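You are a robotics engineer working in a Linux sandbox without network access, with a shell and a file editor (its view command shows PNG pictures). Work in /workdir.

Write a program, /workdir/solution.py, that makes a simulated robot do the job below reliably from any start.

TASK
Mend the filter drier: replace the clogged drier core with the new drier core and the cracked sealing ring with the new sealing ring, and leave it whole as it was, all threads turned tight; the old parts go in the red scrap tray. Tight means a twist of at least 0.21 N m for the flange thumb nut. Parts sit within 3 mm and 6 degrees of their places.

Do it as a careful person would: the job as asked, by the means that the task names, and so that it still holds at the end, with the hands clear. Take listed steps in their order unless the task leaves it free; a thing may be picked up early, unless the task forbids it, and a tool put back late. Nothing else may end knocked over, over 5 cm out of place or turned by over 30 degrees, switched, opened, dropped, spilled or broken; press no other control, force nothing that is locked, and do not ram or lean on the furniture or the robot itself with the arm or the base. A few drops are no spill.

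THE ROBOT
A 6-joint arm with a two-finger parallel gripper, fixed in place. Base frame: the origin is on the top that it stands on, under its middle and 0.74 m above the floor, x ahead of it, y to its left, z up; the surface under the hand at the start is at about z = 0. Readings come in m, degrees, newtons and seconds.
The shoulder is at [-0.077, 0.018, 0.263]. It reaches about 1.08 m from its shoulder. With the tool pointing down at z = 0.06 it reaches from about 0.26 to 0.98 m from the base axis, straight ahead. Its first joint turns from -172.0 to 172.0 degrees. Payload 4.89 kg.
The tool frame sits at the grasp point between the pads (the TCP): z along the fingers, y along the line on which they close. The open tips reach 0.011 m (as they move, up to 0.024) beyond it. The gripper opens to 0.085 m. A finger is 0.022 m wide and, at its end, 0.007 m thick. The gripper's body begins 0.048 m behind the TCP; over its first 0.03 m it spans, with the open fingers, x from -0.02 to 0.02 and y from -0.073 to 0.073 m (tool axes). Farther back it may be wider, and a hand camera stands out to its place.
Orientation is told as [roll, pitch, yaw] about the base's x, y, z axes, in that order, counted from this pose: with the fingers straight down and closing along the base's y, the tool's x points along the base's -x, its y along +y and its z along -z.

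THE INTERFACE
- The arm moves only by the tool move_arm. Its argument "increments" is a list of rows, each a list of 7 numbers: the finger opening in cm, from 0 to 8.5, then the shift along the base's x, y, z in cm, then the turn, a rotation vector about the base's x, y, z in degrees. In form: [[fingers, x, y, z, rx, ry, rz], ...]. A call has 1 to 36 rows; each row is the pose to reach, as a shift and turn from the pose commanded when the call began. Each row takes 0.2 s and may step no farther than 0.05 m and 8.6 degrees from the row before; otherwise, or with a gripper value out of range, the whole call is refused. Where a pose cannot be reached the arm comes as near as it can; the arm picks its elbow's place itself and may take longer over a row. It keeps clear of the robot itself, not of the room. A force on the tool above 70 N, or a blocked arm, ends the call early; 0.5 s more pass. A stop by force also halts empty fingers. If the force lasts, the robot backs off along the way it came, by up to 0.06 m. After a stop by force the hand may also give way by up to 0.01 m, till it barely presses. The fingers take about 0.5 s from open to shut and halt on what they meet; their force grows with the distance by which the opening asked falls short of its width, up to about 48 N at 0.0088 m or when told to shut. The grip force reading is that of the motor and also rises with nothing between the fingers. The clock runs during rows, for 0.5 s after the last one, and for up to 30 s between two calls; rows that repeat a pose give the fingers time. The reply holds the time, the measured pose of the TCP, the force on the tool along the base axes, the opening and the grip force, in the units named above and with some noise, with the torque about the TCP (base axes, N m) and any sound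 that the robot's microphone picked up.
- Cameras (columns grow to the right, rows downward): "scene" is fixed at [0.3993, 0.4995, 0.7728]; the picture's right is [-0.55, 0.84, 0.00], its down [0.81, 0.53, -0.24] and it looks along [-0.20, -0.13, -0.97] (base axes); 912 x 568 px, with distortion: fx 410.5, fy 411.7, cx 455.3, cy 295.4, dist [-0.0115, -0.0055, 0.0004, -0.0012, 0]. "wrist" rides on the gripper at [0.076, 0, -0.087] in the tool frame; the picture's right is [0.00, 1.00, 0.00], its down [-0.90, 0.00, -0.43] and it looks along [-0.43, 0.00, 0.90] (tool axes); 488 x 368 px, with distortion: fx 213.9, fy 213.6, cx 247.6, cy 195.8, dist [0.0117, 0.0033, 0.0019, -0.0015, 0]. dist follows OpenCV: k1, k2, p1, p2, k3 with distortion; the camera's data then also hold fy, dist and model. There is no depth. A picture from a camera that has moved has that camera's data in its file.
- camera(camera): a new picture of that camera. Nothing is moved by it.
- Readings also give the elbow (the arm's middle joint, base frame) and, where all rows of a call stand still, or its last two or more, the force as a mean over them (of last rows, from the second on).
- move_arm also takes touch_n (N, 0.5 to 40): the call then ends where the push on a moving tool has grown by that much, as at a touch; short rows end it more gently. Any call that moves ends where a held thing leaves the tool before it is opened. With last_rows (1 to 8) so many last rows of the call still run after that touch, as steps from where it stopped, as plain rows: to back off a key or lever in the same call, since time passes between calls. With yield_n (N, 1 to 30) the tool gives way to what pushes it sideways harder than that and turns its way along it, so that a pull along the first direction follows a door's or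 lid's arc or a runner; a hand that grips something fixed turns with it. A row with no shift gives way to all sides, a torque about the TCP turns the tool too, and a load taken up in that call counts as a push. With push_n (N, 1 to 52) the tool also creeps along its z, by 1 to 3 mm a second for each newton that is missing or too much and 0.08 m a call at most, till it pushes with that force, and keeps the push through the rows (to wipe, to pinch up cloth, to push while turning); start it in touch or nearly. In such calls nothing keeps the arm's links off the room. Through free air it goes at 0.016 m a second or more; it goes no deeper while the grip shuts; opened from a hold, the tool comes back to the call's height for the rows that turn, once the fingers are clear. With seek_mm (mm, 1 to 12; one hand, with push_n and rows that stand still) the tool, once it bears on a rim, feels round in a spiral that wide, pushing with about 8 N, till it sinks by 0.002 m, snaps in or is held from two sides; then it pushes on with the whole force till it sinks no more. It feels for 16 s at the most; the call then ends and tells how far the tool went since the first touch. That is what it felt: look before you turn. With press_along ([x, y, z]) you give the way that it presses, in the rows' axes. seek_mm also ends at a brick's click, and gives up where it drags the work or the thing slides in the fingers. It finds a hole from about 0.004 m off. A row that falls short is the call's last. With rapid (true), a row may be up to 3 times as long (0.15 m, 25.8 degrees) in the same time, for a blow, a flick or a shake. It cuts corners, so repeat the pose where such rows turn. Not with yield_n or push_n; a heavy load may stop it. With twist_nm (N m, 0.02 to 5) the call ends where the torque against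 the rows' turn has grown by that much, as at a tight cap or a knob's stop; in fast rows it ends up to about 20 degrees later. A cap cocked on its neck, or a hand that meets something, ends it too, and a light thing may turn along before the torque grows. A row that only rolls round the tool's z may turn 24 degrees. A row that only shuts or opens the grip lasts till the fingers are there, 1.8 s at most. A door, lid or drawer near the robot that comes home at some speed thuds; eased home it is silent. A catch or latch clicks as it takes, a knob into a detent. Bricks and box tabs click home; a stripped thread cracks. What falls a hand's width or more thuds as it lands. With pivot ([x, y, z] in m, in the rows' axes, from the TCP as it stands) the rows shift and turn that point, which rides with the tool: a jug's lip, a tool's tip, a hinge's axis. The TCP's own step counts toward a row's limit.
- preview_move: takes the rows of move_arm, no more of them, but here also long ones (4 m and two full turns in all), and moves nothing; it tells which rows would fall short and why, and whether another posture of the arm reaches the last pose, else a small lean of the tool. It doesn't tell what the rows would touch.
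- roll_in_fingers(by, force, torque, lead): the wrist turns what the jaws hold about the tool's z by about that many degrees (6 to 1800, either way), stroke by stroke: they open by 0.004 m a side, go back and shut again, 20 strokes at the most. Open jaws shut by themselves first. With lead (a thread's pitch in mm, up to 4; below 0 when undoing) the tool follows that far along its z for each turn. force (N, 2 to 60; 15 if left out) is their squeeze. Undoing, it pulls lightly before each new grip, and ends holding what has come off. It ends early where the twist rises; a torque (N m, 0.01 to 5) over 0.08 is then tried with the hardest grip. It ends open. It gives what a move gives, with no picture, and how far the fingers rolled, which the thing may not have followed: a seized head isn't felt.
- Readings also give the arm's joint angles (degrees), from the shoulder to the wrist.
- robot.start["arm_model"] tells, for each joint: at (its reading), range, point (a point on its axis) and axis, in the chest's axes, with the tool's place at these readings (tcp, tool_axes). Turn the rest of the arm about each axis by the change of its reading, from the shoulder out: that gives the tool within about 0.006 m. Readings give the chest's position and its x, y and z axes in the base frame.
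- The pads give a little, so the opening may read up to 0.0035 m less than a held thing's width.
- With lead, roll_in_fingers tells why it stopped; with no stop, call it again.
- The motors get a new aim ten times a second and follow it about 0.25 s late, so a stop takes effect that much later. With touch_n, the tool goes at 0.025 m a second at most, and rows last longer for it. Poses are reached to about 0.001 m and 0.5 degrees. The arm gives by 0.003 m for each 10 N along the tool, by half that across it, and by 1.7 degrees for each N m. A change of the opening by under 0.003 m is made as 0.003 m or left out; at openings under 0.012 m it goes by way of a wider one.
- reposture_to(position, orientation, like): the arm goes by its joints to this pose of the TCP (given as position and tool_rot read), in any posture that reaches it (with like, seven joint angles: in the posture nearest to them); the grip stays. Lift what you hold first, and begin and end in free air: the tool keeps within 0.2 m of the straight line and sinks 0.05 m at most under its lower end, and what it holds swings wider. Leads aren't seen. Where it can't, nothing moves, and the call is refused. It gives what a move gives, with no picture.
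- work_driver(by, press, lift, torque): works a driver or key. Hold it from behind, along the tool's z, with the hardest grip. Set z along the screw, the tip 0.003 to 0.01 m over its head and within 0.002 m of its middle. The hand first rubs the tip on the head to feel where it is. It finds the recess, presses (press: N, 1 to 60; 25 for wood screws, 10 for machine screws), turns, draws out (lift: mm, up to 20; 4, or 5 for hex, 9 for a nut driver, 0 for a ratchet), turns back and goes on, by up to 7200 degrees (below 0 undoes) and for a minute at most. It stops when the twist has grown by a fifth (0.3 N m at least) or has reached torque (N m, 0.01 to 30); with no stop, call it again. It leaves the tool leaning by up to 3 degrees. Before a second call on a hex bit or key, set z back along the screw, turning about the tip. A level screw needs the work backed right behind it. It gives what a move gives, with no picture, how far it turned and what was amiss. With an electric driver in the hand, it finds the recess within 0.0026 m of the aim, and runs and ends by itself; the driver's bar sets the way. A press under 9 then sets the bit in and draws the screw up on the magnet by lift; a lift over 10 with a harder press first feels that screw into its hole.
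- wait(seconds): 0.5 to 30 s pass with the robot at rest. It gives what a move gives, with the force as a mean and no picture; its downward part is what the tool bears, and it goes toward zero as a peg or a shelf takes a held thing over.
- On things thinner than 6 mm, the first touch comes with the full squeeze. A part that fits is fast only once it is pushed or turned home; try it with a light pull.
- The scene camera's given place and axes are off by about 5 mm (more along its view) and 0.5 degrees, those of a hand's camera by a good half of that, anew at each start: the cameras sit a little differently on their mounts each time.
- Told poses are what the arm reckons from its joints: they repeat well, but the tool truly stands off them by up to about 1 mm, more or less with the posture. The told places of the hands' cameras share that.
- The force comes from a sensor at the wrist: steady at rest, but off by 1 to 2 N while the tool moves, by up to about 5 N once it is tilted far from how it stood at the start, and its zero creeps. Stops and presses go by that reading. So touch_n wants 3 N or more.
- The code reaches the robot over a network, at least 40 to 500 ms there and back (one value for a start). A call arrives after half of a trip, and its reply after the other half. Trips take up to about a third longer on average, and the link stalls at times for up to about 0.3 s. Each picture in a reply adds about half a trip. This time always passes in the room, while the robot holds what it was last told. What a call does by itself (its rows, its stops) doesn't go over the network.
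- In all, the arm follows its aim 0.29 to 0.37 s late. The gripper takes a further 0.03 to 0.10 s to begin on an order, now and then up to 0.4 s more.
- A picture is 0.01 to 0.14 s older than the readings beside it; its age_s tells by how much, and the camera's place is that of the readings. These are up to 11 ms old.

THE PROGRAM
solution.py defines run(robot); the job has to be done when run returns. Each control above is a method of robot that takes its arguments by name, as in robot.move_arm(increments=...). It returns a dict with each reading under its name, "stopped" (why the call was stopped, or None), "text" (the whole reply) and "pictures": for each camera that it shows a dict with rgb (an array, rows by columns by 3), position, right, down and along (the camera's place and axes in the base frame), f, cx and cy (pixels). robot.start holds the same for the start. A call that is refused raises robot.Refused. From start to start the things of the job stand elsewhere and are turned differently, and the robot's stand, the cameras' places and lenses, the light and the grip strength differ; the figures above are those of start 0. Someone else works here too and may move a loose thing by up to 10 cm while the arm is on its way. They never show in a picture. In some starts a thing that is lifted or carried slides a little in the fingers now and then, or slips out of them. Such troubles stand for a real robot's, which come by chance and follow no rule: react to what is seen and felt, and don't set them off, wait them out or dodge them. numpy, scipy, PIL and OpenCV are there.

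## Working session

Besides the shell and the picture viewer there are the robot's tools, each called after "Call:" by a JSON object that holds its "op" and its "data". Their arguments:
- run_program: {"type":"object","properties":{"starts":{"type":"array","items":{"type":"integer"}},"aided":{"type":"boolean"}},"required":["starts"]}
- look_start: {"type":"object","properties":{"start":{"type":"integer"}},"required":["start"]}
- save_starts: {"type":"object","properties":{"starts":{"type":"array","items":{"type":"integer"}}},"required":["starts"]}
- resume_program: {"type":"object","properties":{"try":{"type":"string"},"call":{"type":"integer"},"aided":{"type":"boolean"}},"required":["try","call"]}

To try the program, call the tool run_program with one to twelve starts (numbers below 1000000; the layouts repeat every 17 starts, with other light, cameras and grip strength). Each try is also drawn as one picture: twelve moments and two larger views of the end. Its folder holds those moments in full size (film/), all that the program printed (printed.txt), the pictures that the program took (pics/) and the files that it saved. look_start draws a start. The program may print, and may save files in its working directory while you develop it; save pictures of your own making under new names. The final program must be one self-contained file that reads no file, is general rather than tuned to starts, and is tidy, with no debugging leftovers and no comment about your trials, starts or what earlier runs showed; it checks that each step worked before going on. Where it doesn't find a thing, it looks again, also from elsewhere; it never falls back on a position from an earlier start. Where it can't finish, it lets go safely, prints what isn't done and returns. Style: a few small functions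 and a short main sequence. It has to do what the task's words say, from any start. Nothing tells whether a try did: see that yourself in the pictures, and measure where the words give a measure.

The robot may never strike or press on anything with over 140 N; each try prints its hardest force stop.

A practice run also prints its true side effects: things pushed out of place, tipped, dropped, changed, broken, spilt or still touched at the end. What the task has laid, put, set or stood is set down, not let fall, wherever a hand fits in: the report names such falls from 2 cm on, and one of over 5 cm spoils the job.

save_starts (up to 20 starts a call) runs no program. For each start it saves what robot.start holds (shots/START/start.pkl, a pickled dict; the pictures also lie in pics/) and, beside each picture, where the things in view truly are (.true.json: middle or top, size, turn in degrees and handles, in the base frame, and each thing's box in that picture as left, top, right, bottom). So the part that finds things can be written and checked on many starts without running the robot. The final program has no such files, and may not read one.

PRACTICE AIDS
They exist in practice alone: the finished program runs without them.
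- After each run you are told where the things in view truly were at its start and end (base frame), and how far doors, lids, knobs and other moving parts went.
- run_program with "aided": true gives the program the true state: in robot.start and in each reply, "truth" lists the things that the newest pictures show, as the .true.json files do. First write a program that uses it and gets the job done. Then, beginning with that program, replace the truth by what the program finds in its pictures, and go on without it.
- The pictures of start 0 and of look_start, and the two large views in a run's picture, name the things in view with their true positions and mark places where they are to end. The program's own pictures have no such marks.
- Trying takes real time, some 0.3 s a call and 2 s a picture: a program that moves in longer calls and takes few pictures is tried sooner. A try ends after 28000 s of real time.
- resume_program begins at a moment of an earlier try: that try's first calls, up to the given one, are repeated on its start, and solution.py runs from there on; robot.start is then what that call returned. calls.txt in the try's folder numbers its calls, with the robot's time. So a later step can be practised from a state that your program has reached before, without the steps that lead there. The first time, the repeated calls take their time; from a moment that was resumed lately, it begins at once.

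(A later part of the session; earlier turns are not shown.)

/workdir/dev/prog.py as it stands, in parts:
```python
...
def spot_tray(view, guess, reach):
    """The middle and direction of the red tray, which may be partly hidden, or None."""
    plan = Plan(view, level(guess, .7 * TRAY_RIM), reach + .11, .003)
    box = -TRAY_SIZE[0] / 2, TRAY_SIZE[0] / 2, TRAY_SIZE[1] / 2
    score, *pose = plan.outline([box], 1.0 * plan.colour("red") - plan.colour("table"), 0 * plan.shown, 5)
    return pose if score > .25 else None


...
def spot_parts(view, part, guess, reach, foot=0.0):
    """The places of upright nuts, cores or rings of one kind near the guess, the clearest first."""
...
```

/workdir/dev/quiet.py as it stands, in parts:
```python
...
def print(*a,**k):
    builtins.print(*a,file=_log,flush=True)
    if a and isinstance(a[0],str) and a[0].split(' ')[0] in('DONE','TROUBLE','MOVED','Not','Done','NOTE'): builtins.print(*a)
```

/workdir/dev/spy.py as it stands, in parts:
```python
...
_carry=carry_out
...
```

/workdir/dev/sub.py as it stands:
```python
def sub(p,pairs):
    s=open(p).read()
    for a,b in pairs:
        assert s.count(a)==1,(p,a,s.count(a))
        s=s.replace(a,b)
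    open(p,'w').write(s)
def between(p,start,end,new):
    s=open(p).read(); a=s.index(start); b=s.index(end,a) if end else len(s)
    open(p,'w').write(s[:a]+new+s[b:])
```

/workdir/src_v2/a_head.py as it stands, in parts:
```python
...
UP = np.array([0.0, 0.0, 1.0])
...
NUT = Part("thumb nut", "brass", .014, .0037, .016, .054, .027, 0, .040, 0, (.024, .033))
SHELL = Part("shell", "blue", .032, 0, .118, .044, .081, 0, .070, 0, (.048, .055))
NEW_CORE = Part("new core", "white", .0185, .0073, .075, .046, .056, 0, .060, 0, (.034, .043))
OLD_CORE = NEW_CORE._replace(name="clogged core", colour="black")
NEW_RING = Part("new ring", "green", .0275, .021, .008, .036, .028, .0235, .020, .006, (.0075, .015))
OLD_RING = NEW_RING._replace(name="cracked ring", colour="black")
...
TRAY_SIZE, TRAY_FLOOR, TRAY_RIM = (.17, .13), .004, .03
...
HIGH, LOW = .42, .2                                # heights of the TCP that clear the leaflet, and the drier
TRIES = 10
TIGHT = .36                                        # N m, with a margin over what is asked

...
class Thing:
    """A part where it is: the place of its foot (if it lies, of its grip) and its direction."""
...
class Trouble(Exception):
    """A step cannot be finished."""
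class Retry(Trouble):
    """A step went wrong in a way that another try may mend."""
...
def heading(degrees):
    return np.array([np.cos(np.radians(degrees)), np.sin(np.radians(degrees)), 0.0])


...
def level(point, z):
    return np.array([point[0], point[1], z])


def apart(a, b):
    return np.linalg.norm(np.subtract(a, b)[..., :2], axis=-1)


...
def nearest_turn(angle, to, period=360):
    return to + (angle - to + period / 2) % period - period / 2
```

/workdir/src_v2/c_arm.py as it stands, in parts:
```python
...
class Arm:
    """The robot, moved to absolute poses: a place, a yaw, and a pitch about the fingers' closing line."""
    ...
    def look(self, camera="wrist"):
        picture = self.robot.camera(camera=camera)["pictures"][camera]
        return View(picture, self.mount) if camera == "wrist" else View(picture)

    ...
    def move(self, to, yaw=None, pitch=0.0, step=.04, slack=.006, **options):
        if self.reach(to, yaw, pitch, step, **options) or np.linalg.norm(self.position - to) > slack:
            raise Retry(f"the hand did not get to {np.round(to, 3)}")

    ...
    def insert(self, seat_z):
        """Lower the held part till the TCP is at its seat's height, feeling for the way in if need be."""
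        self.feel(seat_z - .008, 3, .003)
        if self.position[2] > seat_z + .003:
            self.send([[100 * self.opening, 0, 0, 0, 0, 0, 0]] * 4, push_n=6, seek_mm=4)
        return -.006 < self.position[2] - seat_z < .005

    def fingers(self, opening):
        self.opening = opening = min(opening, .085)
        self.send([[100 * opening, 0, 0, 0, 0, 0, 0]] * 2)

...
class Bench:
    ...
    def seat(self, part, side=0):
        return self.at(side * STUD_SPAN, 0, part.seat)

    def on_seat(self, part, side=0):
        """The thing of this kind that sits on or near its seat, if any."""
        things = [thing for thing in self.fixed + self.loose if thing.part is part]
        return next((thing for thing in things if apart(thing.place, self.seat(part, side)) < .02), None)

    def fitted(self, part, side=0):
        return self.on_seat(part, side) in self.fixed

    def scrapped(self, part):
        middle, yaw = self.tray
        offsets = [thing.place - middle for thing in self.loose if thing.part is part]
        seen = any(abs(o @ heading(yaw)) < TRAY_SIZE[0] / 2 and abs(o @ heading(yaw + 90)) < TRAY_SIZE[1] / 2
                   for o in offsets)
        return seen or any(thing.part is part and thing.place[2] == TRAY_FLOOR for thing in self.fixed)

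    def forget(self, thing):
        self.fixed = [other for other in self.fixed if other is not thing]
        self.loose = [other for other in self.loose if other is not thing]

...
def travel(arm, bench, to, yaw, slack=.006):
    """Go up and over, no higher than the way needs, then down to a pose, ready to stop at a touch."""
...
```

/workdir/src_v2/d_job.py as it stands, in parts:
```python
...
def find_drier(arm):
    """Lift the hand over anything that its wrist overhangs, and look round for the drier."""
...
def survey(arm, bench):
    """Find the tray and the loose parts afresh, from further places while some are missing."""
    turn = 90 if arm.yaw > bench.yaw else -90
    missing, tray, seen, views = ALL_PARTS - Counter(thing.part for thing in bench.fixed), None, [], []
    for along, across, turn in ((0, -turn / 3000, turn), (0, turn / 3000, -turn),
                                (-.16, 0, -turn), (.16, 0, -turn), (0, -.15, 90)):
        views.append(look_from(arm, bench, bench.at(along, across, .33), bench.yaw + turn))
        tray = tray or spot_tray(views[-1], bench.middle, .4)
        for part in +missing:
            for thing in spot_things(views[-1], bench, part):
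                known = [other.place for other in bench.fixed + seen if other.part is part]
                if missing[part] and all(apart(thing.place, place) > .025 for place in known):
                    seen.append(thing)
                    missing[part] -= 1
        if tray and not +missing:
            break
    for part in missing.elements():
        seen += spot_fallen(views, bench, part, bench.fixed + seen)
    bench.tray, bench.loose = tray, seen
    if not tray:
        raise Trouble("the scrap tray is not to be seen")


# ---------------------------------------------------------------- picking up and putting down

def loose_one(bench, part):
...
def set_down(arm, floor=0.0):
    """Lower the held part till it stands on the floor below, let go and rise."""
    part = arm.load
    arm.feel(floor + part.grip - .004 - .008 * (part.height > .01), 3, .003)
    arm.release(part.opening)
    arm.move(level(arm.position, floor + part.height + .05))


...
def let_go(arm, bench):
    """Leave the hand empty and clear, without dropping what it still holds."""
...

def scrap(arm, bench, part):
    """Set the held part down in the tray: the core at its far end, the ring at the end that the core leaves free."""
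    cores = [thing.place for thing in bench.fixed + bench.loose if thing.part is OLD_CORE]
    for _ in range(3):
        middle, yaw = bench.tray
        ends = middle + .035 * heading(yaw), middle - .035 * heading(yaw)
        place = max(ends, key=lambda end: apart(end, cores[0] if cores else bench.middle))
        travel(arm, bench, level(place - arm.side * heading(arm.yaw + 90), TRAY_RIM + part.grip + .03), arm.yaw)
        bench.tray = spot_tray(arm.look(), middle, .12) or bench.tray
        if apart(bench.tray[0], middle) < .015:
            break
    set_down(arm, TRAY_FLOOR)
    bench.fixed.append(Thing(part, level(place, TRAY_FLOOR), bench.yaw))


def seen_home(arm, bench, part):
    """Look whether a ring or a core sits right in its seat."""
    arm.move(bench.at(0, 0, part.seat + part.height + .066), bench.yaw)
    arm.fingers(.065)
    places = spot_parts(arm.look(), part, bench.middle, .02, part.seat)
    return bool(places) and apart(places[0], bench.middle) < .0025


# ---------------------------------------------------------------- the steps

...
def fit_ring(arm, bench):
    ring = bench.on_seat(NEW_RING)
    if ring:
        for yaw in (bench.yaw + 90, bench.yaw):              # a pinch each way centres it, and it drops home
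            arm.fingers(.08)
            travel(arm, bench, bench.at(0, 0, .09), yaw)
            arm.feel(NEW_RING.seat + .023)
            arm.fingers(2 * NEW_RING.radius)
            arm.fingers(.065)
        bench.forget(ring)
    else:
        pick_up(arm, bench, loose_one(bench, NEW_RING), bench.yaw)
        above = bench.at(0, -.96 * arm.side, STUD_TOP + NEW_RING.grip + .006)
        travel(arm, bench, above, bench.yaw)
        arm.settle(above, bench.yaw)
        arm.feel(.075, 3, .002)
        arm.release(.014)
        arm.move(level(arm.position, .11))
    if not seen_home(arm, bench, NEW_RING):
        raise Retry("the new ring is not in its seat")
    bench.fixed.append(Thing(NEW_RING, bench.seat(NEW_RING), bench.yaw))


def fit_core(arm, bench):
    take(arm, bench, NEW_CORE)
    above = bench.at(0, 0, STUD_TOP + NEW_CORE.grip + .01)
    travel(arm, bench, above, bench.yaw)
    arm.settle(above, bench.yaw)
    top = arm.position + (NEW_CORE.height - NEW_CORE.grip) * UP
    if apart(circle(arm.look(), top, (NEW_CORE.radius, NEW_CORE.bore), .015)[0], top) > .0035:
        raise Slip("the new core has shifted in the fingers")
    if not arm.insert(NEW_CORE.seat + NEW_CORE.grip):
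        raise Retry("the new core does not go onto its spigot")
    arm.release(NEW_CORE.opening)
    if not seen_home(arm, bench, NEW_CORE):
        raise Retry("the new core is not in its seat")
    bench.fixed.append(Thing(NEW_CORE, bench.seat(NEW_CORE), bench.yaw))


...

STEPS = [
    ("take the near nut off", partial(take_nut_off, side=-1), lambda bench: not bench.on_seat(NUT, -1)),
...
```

View /workdir/runs/043_start1007/film.png

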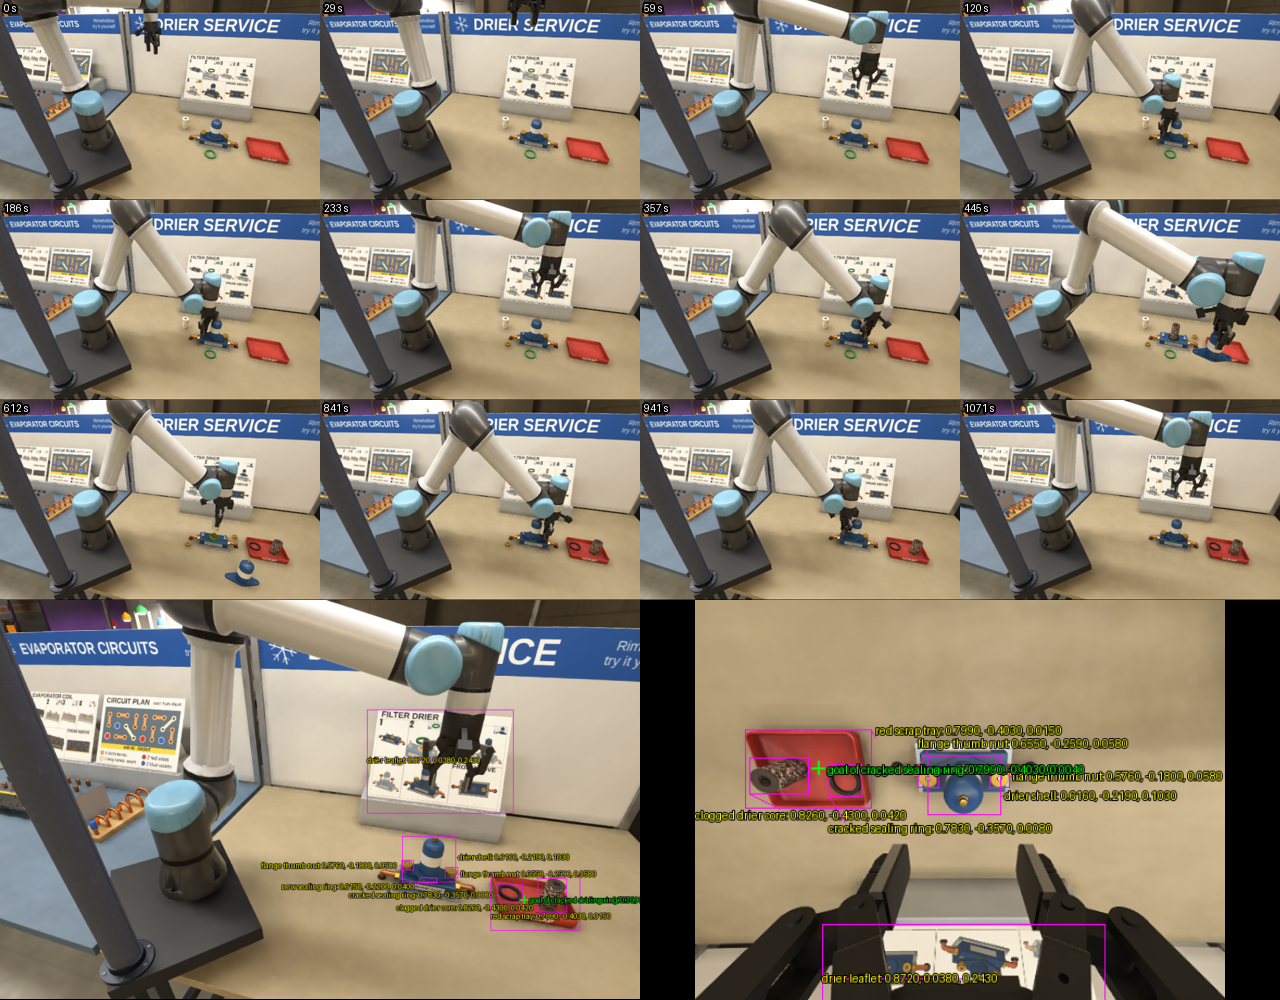

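View /workdir/runs/043_start1003/film.png

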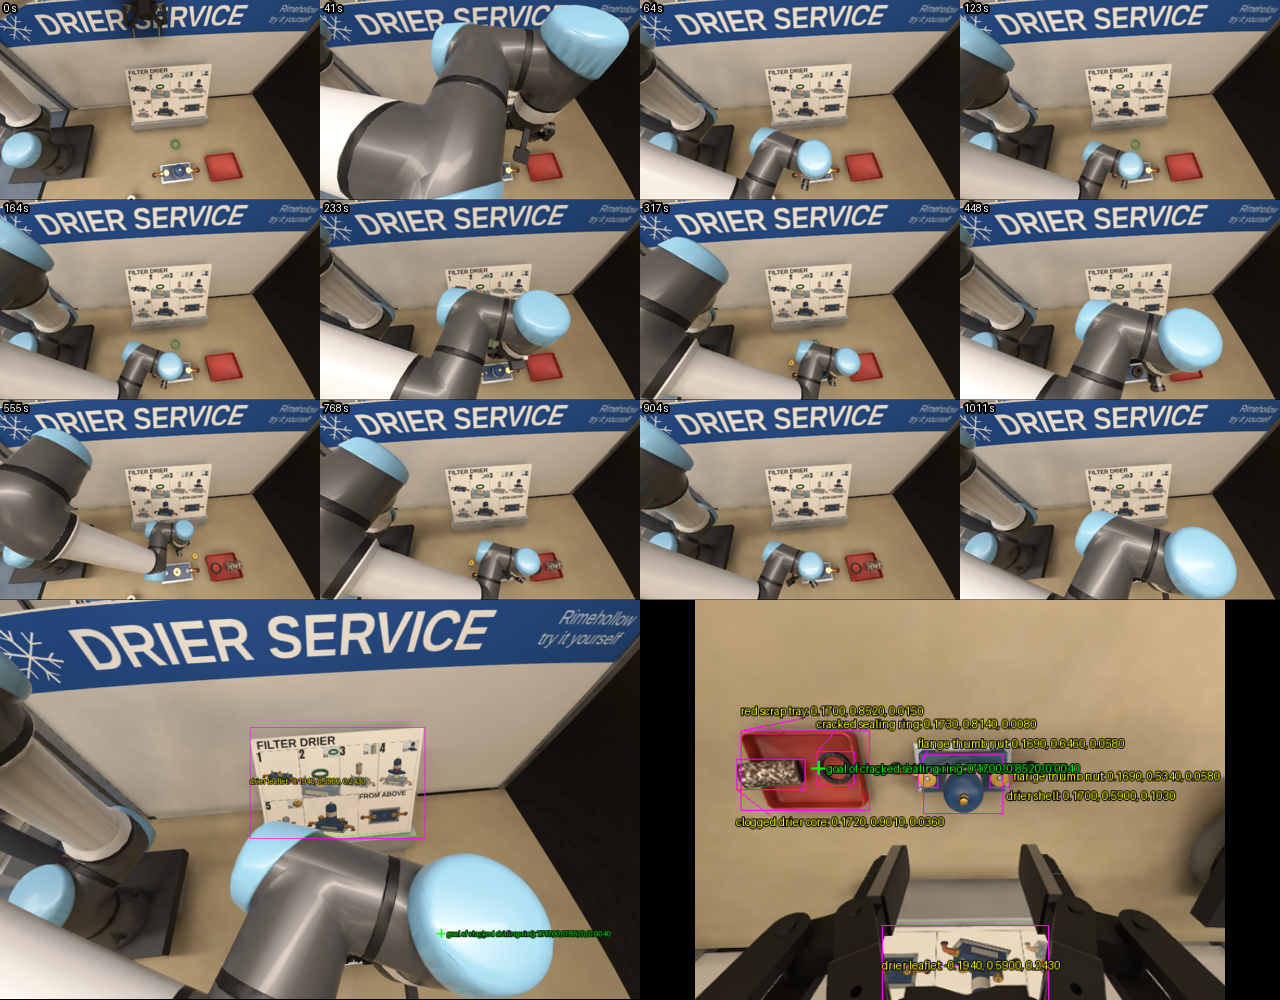

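```bash
cd /workdir && wc -l runs/043_start1007/calls.txt && ls runs/043_start1007/pics | wc -l && ls runs/043_start1007/pics | head -80 | tr '\n' ' '; sed -n 1,5p runs/043_start1007/calls.txt | cut -c1-300
```

```text
302 runs/043_start1007/calls.txt
82
000_scene.json 000_scene.png 000_wrist.json 000_wrist.png 001_scene.json 001_scene.png 004_wrist.json 004_wrist.png 015_wrist.json 015_wrist.png 017_wrist.json 017_wrist.png 019_wrist.json 019_wrist.png 023_wrist.json 023_wrist.png 026_wrist.json 026_wrist.png 028_wrist.json 028_wrist.png 078_wrist.json 078_wrist.png 123_wrist.json 123_wrist.png 140_wrist.json 140_wrist.png 151_wrist.json 151_wrist.png 158_wrist.json 158_wrist.png 161_wrist.json 161_wrist.png 175_wrist.json 175_wrist.png 178_wrist.json 178_wrist.png 183_wrist.json 183_wrist.png 186_wrist.json 186_wrist.png 199_wrist.json 199_wrist.png 202_wrist.json 202_wrist.png 206_wrist.json 206_wrist.png 209_wrist.json 209_wrist.png 217_wrist.json 217_wrist.png 222_wrist.json 222_wrist.png 225_wrist.json 225_wrist.png 228_wrist.json 228_wrist.png 231_wrist.json 231_wrist.png 234_wrist.json 234_wrist.png 237_wrist.json 237_wrist.png 249_wrist.json 249_wrist.png 255_wrist.json 255_wrist.png 258_wrist.json 258_wrist.png 263_wrist.json 263_wrist.png 267_wrist.json 267_wrist.png 271_wrist.json 271_wrist.png 311_wrist.json 311_wrist.png 315_wrist.json 315_wrist.png 318_wrist.json 318_wrist.png 1 0.2 s camera
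2 7.7 s move_arm
3 7.9 s camera
4 13.3 s move_arm
5 18.4 s move_arm
```

```bash
cd /workdir && ls runs/043_start1003/pics | grep png | tr '\n' ' '; python3 - <<'E'
from PIL import Image, ImageDraw
import glob
fs=sorted(glob.glob('runs/043_start1003/pics/*wrist.png'))
fs=[f for f in fs if 120<int(f.split('/')[-1][:3])<200]
W,H=488,368
im=Image.new('RGB',(W*3,H*((len(fs)+2)//3)))
for i,f in enumerate(fs):
    p=Image.open(f); ImageDraw.Draw(p).text((5,5),f.split('/')[-1],fill=(0,0,255))
    im.paste(p,(W*(i%3),H*(i//3)))
im.save('/tmp/m.png'); print(im.size)
E
```

```text
000_scene.png 000_wrist.png 001_scene.png 004_wrist.png 013_wrist.png 015_wrist.png 017_wrist.png 022_wrist.png 024_wrist.png 026_wrist.png 076_wrist.png 118_wrist.png 135_wrist.png 139_wrist.png 150_wrist.png 156_wrist.png 159_wrist.png 170_wrist.png 177_wrist.png 181_wrist.png 184_wrist.png 196_wrist.png 199_wrist.png 203_wrist.png 207_wrist.png 210_wrist.png 216_wrist.png 222_wrist.png 225_wrist.png 228_wrist.png 230_wrist.png 233_wrist.png 245_wrist.png 250_wrist.png 253_wrist.png 288_wrist.png 292_wrist.png 296_wrist.png 328_wrist.png (1464, 1472)
```

View /tmp/m.png

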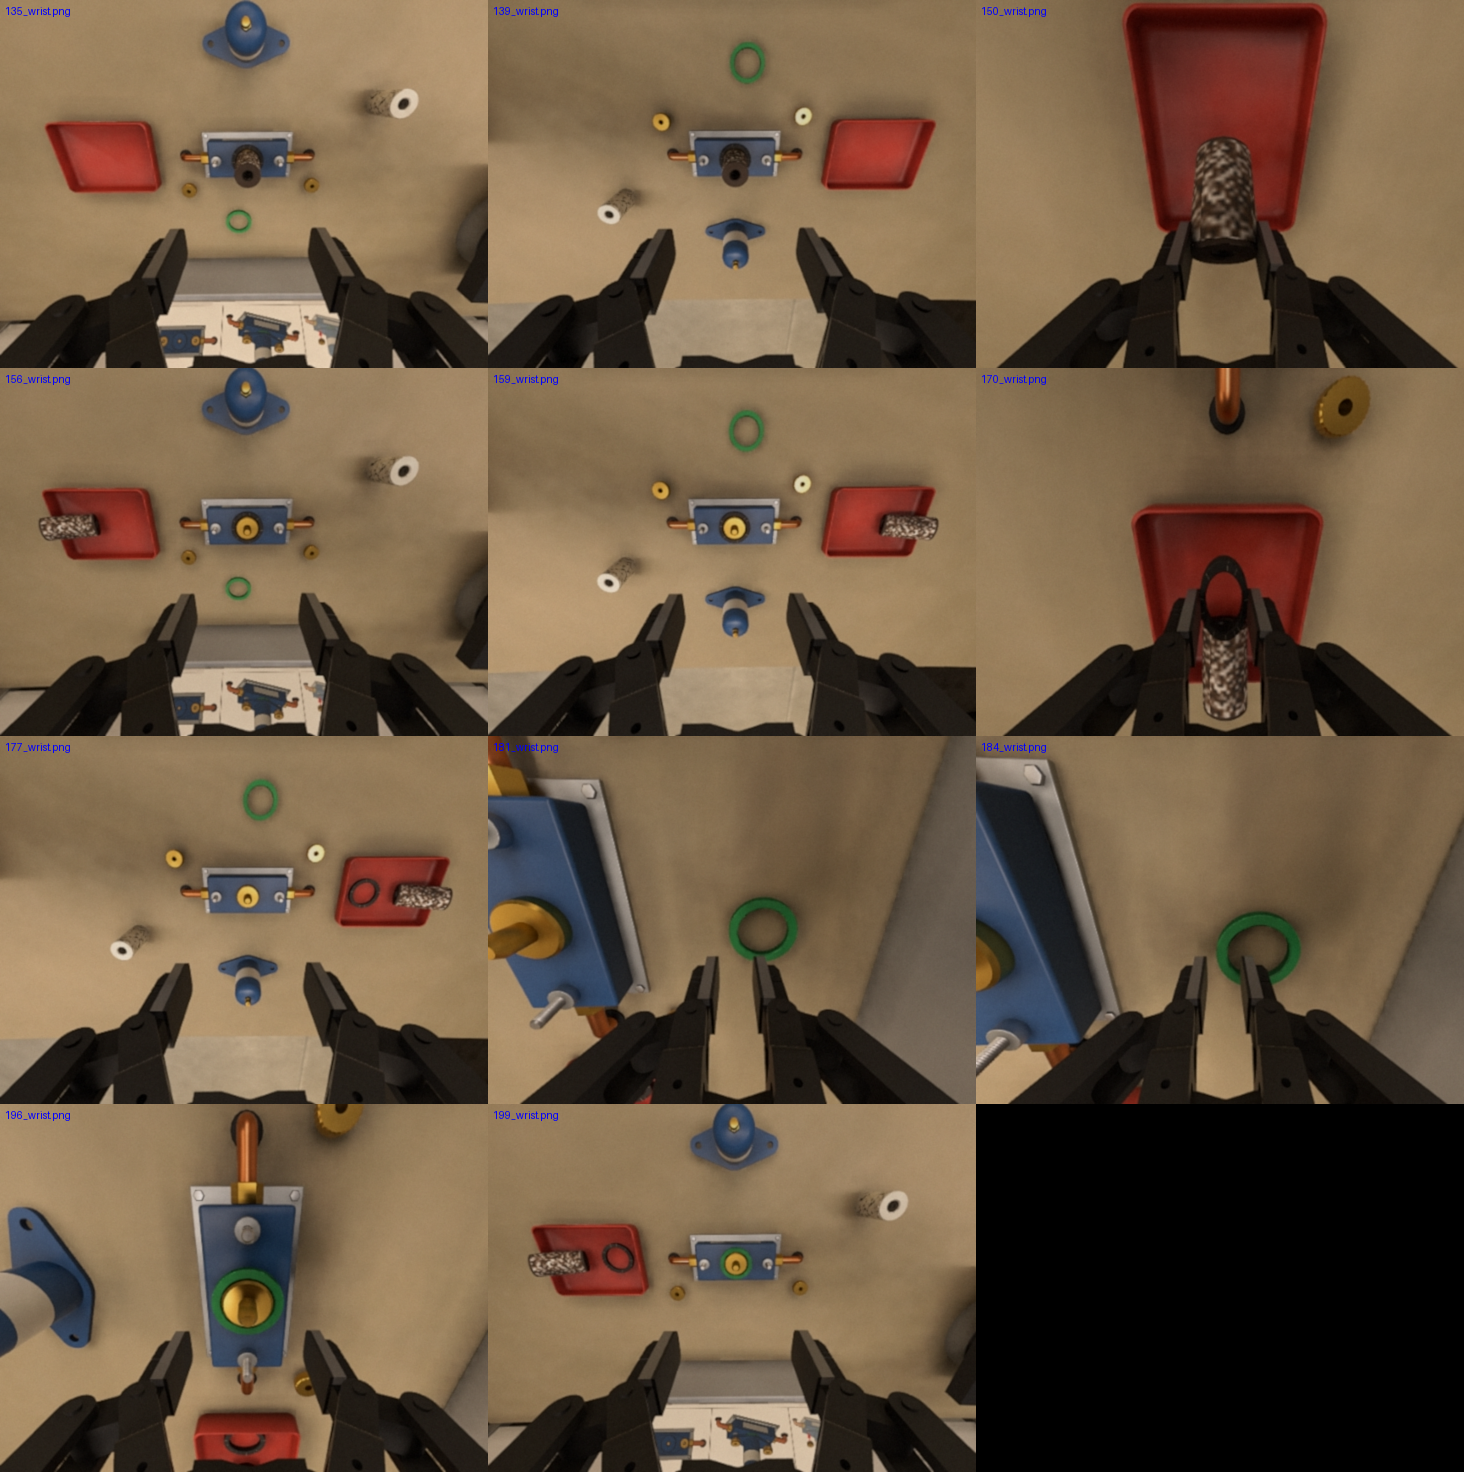

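```bash
cd /workdir && cat > dev/sheet.py <<'E'
import sys, glob
from PIL import Image, ImageDraw
run, lo, hi = sys.argv[1], int(sys.argv[2]), int(sys.argv[3])
cols = int(sys.argv[4]) if len(sys.argv) > 4 else 4
fs=sorted(glob.glob(f'runs/{run}/pics/*wrist.png'), key=lambda f:int(f.split('/')[-1].split('_')[0]))
fs=[f for f in fs if lo<=int(f.split('/')[-1].split('_')[0])<=hi]
W=1464//cols; H=W*368//488
im=Image.new('RGB',(W*cols,H*((len(fs)+cols-1)//cols)))
for i,f in enumerate(fs):
    p=Image.open(f).resize((W,H)); ImageDraw.Draw(p).text((5,5),f.split('/')[-1][:-10],fill=(0,0,255))
    im.paste(p,(W*(i%cols),H*(i//cols)))
im.save('/tmp/m.png'); print(im.size, len(fs))
E
ls runs/043_start1004/pics | grep png | tr '\n' ' '; python3 dev/sheet.py 043_start1004 110 620 7
```

```text
000_scene.png 000_wrist.png 001_scene.png 004_wrist.png 011_wrist.png 013_wrist.png 015_wrist.png 020_wrist.png 022_wrist.png 024_wrist.png 076_wrist.png 119_wrist.png 134_wrist.png 138_wrist.png 148_wrist.png 155_wrist.png 158_wrist.png 169_wrist.png 176_wrist.png 180_wrist.png 183_wrist.png 195_wrist.png 198_wrist.png 201_wrist.png 206_wrist.png 209_wrist.png 215_wrist.png 220_wrist.png 223_wrist.png 227_wrist.png 230_wrist.png 232_wrist.png 234_wrist.png 236_wrist.png 238_wrist.png 240_wrist.png 263_wrist.png 267_wrist.png 269_wrist.png 271_wrist.png 273_wrist.png 275_wrist.png 277_wrist.png 306_wrist.png 310_wrist.png 312_wrist.png 314_wrist.png 316_wrist.png 319_wrist.png 321_wrist.png 324_wrist.png 332_wrist.png 335_wrist.png 338_wrist.png 340_wrist.png 342_wrist.png 344_wrist.png 346_wrist.png 348_wrist.png 378_wrist.png 381_wrist.png 383_wrist.png 385_wrist.png 387_wrist.png 390_wrist.png 392_wrist.png 395_wrist.png 404_wrist.png 407_wrist.png 410_wrist.png 412_wrist.png 414_wrist.png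 416_wrist.png 418_wrist.png 420_wrist.png 433_wrist.png 436_wrist.png 438_wrist.png 440_wrist.png 442_wrist.png 444_wrist.png 446_wrist.png 475_wrist.png 478_wrist.png 480_wrist.png 482_wrist.png 484_wrist.png 487_wrist.png 489_wrist.png 492_wrist.png 500_wrist.png 503_wrist.png 505_wrist.png 508_wrist.png 510_wrist.png 513_wrist.png 525_wrist.png 529_wrist.png 532_wrist.png 565_wrist.png 569_wrist.png 572_wrist.png 605_wrist.png (1463, 2198) 92
```

View /tmp/m.png

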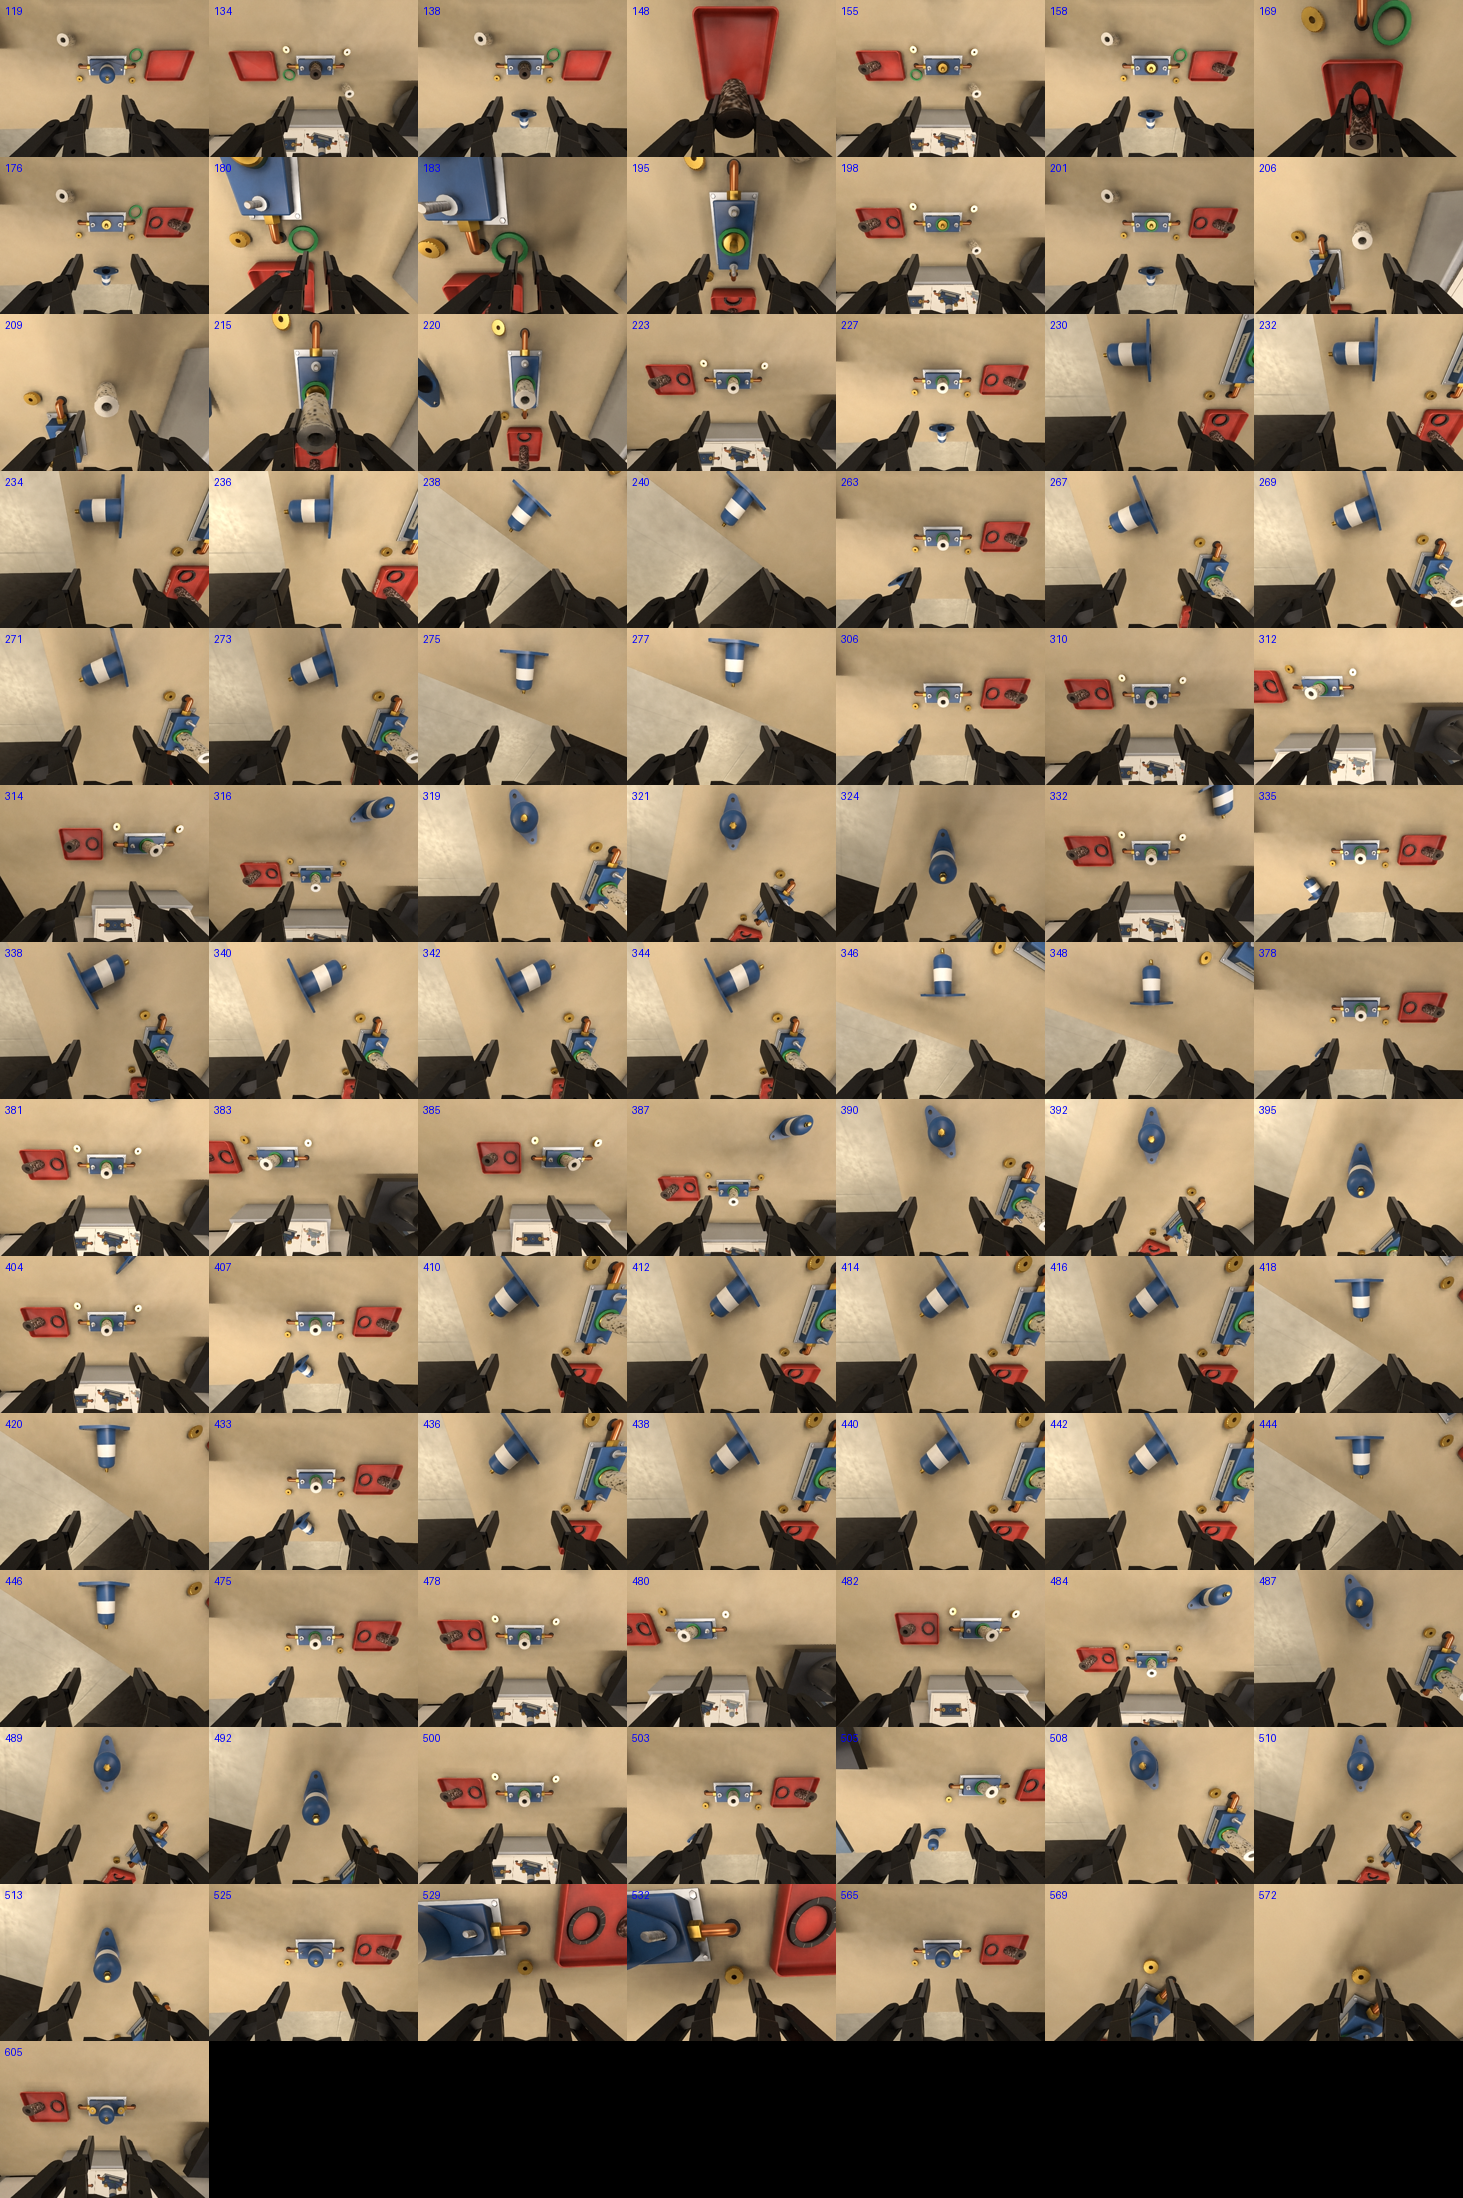

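```bash
cd /workdir && cat dev/sub.py dev/build.sh dev/spy.py dev/p4.py
```

```text
def sub(p,pairs):
    s=open(p).read()
    for a,b in pairs:
        assert s.count(a)==1,(p,a,s.count(a))
        s=s.replace(a,b)
    open(p,'w').write(s)
def between(p,start,end,new):
    s=open(p).read(); a=s.index(start); b=s.index(end,a) if end else len(s)
    open(p,'w').write(s[:a]+new+s[b:])
#!/bin/bash
cd /workdir; cat src/a_head.py src/b_see.py src/c_arm.py src/d_job.py > dev/prog.py
if [ "$1" = final ]; then cp dev/prog.py solution.py; else cat dev/prog.py dev/spy.py $@ > solution.py; fi
python3 -c "import ast;ast.parse(open('/workdir/solution.py').read())"; python3 -m pyflakes dev/prog.py 2>/dev/null; wc -l dev/prog.py


# ======== development harness
import builtins, pickle, sys, traceback
_log=open('log.txt','w')
def log(*a): builtins.print(*a,file=_log,flush=True)
def print(*a): builtins.print(*a); log('>>>',*a)
def _stack():
    f=sys._getframe(2); n=[]
    while f:
        c=f.f_code.co_name
        if c=='run': break
        if c not in('send','reach','carry_out','_run','look','look_from','<listcomp>','<genexpr>','<lambda>'): n.append(c)
        f=f.f_back
    return n[::-1]
class Spy:
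    def __init__(s,robot): s.r=robot; s.start=robot.start; s.Refused=robot.Refused; s.n=0; s.k=0; s.state=robot.start
    def move_arm(s,**kw):
        r=s.state=s.r.move_arm(**kw); s.n+=1; p=np.array(r['position'])
        ex=[l[:90] for l in r['text'].split('\n') if l.split(':')[0] not in ('clock','position','tool_rot','contact_force','ft_torque','width','gripper_force','joint angles','elbow','chest position','chest axes',"joints allow a turn about the tool's z of",'mean force','stops so far')]
        R=Rotation.from_euler('xyz',r['tool_rot'],True).inv()
        t=[(a['name'].split()[-1],np.round(R.apply(np.array(a['centre'])-p)*1000).astype(int).tolist(),a['tilt']) for a in r.get('truth',[]) if 'centre' in a and np.linalg.norm((np.array(a['centre'])-p)*[1,1,.6])<.036]
        log(s.n,'/'.join(_stack()),'t%.0f'%r['clock'],np.round(p*1000,1).tolist(),'%.0f'%r['tool_rot'][2],'F',np.round(r.get('mean force',r['contact_force'])).astype(int).tolist(),'Tz',r['ft_torque'][2],'w%.1f f%.0f'%(r['width']*1000,r['gripper_force']),t or '',ex or '')
        return r
    def wait(s,**kw):
        r=s.state=s.r.wait(**kw); s.n+=1; log(s.n,'wait'); return r
    def camera(s,camera):
        r=s.r.camera(camera=camera); s.n+=1; st=_stack(); tag=st[-1]
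        fr=sys._getframe(1).f_locals.get('self')
        pickle.dump({'pic':dict(r['pictures'][camera]),'pos':s.state['position'],'rot':s.state['tool_rot'],'w':s.state['width'],'truth':r.get('truth'),'tag':'/'.join(st),'mount':getattr(fr,'mount',None)},open(f'p{s.n:03d}_{tag}.pkl','wb'))
        log(s.n,'SHOT','/'.join(st)); return r
_survey=survey
def survey(arm,bench,*a,**k):
    _survey(arm,bench,*a,**k)
    log('   seen',[(t.part.name,np.round(t.place*1000).astype(int).tolist(),'LIES'*t.lies) for t in bench.loose],'tray',np.round(bench.tray[0]*1000),bench.tray[1],'missing',[p.name for p in ALL_PARTS-Counter(t.part for t in bench.fixed+bench.loose)])
_find=find_drier
def find_drier(arm):
    b=_find(arm); log('   drier',b.middle,b.yaw,arm.mount); return b
_carry=carry_out
def carry_out(arm,bench,step,*d):
    T=lambda L:[(t.part.name,t.place.tolist(),t.yaw) for t in L]
    name=[x[0] for x in STEPS if x[1] is step][0]
    pickle.dump(dict(n=arm.robot.n,mount=arm.mount,opening=arm.opening,middle=bench.middle,yaw=bench.yaw,fixed=T(bench.fixed),nut_places=bench.nut_places,turns=bench.turns,step=name),open('state_%03d.pk'%arm.robot.n,'wb'))
    log('=== step',name,'call',arm.robot.n); return _carry(arm,bench,step,*d)
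_run=run
def run(robot):
    try: _run(Spy(robot))
    except Exception: print('CRASH',traceback.format_exc())
def truth(arm,name,near=None):
    arm.robot.r.camera(camera='scene') if 0 else None
    c=[a for a in arm.robot.state.get('truth',[]) if a['name']==name]
    return min(c,key=lambda a:apart(a['centre'],arm.position if near is None else near)) if c else None
SL={'load':None,'left':1e9,'n':0,'rng':None,'done':Counter()}
CHANCE={'thumb nut':.4,'shell':.35,'new core':.5,'clogged core':.5,'new ring':.5,'cracked ring':.4}
_send=Arm.send
def send(self,rows,**options):
    rows=np.array(rows,float)
    if SL['rng'] is None and self.mount.any(): SL['rng']=np.random.default_rng(int(abs(self.mount[0])*1e7))
    if not self.load: SL['load']=None
    elif SL['load'] is None:
        SL['load']=self.load; n=self.load.name; SL['z']=self.position[2]
        SL['left']=SL['rng'].integers(0,16) if SL['rng'].random()<CHANCE.get(n,0) and SL['done'][n]<1+(n=='thumb nut') and SL['n']<4 else 1e9
    if self.load and np.abs(rows[:,1:4]).max()>.3 and SL['left']<1e8:
        up=self.position[2]+rows[:,3]/100>SL['z']+.012
        for k in range(len(rows)):
            if up[k]:
                SL['left']-=1
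                if SL['left']<0:
                    rows[k:,0]=100*self.state['width']+.9; SL['left']=1e9; SL['n']+=1; SL['done'][self.load.name]+=1
                    rows=rows[:k+3]
                    log('!!! dropping',self.load.name,'at',np.round(self.position*1000+rows[k,1:4]*10)); break
    return _send(self,rows,**options)
Arm.send=send
```

```bash
cd /workdir && python3 - <<'E'
import sys; sys.path.insert(0,'dev')
from sub import *
sub('src/a_head.py',[("TRIES = 10\n","TRIES = 16\n")])
between('src/c_arm.py',"    def scrapped(self, part):","    def forget(self",'''    def scrapped(self, part):
        return any(thing.part is part and thing.place[2] == TRAY_FLOOR for thing in self.fixed)

    def in_tray(self, place):
        middle, yaw = self.tray
        return all(abs((place - middle) @ heading(yaw + turn)) < size / 2 for turn, size in zip((0, 90), TRAY_SIZE))

''')
sub('src/d_job.py',[('''        raise Trouble("the scrap tray is not to be seen")
''','''        raise Trouble("the scrap tray is not to be seen")
    for thing in seen:
        if bench.in_tray(thing.place):
            thing.place = level(thing.place, TRAY_FLOOR)
''')])
between('src/d_job.py',"def scrap(arm, bench, part):","# ---------------------------------------------------------------- the steps",'''def seen_at(arm, part, place, slack=.0025):
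    """Look from above whether a ring or a core stands in this place."""
    arm.move(place + (part.height + .066) * UP)
    arm.fingers(.065)
    places = spot_parts(arm.look(), part, place, .02, place[2])
    return bool(places) and apart(places[0], place) < slack


def scrap(arm, bench, part):
    """Set the held part down in the tray: the core at its far end, the ring at the end that the core leaves free."""
    cores = [thing.place for thing in bench.fixed + bench.loose if thing.part is OLD_CORE]
    for _ in range(3):
        middle, yaw = bench.tray[0], nearest_turn(bench.tray[1], bench.yaw, 180)
        ends = middle + .035 * heading(yaw), middle - .035 * heading(yaw)
        place = level(max(ends, key=lambda end: apart(end, cores[0] if cores else bench.middle)), TRAY_FLOOR)
        travel(arm, bench, level(place - arm.side * heading(yaw + 90), TRAY_RIM + part.grip + .03), yaw)
        bench.tray = spot_tray(arm.look(), middle, .12) or bench.tray
        if apart(bench.tray[0], middle) < .015:
            break
    set_down(arm, TRAY_FLOOR)
    if not seen_at(arm, part, place, .02):
        raise Retry(f"the {part.name} does not stand in the tray")
    bench.fixed.append(Thing(part, place, yaw))


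''')
sub('src/d_job.py',[("if not seen_home(arm, bench, NEW_RING):","if not seen_at(arm, NEW_RING, bench.seat(NEW_RING)):"),
("if not seen_home(arm, bench, NEW_CORE):","if not seen_at(arm, NEW_CORE, bench.seat(NEW_CORE)):")])
between('src/d_job.py',"STEPS = [",None,'''def off_drier(part, side=0):
    return lambda bench: not bench.on_seat(part, side)


# may_wait: whether the later steps can go ahead although this one is not done.
Step = namedtuple("Step", "name action is_done may_wait", defaults=[lambda bench: False])
STEPS = [
    Step("take the near nut off", partial(take_nut_off, side=-1), off_drier(NUT, -1)),
    Step("take the far nut off", partial(take_nut_off, side=1), off_drier(NUT, 1)),
    Step("take the shell off", take_shell_off, off_drier(SHELL)),
    Step("scrap the clogged core", scrap_core, lambda bench: bench.scrapped(OLD_CORE), off_drier(OLD_CORE)),
    Step("scrap the cracked ring", scrap_ring, lambda bench: bench.scrapped(OLD_RING), off_drier(OLD_RING)),
    Step("fit the new ring", fit_ring, lambda bench: bench.fitted(NEW_RING)),
    Step("fit the new core", fit_core, lambda bench: bench.fitted(NEW_CORE)),
    Step("fit the shell", fit_shell, lambda bench: bench.fitted(SHELL)),
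    Step("tighten the far nut", partial(fit_nut, side=1), lambda bench: bench.fitted(NUT, 1)),
    Step("tighten the near nut", partial(fit_nut, side=-1), lambda bench: bench.fitted(NUT, -1)),
]


def carry_out(arm, bench, step):
    """Do one step and look the bench over; after a mishap it is taken up again. True if it is done."""
    for _ in range(TRIES):
        try:
            step.action(arm, bench)
        except Retry as mishap:
            print(f"Trying again: {mishap}.")
            let_go(arm, bench)
        survey(arm, bench)
        if step.is_done(bench):
            return True
    if not step.may_wait(bench):
        raise Trouble(f"no try to {step.name} worked")
    return False


def run(robot):
    arm, bench, left = Arm(robot), None, [step.name for step in STEPS]
    try:
        bench = find_drier(arm)
        survey(arm, bench)
        for step in STEPS:
            if carry_out(arm, bench, step):
                left.remove(step.name)
    except (Trouble, robot.Refused) as trouble:
        print(f"Stopped: {trouble}.")
    if bench:
        try:
            let_go(arm, bench)
        except (Trouble, robot.Refused) as trouble:
            print(f"Not clear of the work: {trouble}.")
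    print(f"Not done: {', '.join(left)}." if left else "Done: the drier is mended and the old parts are in the tray.")
''')
sub('dev/spy.py',[("def carry_out(arm,bench,step,*d):","def carry_out(arm,bench,step):"),("name=[x[0] for x in STEPS if x[1] is step][0]","name=step.name"),("_carry(arm,bench,step,*d)","_carry(arm,bench,step)")])
E
cat dev/resume.py; dev/build.sh
```

```text
"""resume.py RUN START CALL -> dev/state.py (restores bench at that step marker)"""
import sys,pickle,glob,numpy as np
run,start,call=sys.argv[1:4]
d=pickle.load(open(glob.glob(f'/workdir/runs/{run}*_start{start}/state_{int(call):03d}.pk')[0],'rb'))
L=lambda x: np.array(x).tolist()
open('/workdir/dev/state.py','w').write(f'''
def find_drier(arm):
    arm.mount=np.array({L(d['mount'])}); arm.opening={float(d['opening'])}
    b=Bench(np.array({L(d['middle'])}),{float(d['yaw'])})
    P={{p.name:p for p in ALL_PARTS}}
    b.fixed=[Thing(P[n],np.array(p),y) for n,p,y in {[(n,p,float(y)) for n,p,y in d['fixed']]}]
    b.nut_places={{k:np.array(v) for k,v in { {k:L(v) for k,v in d['nut_places'].items()} }.items()}}
    b.turns={ {k:float(v) for k,v in d['turns'].items()} }
    return b
ALL_STEPS=list(STEPS)
STEPS[:]=STEPS[[s[0] for s in STEPS].index({d['step']!r}):]
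''')
print(d['step'])
1133 dev/prog.py
```

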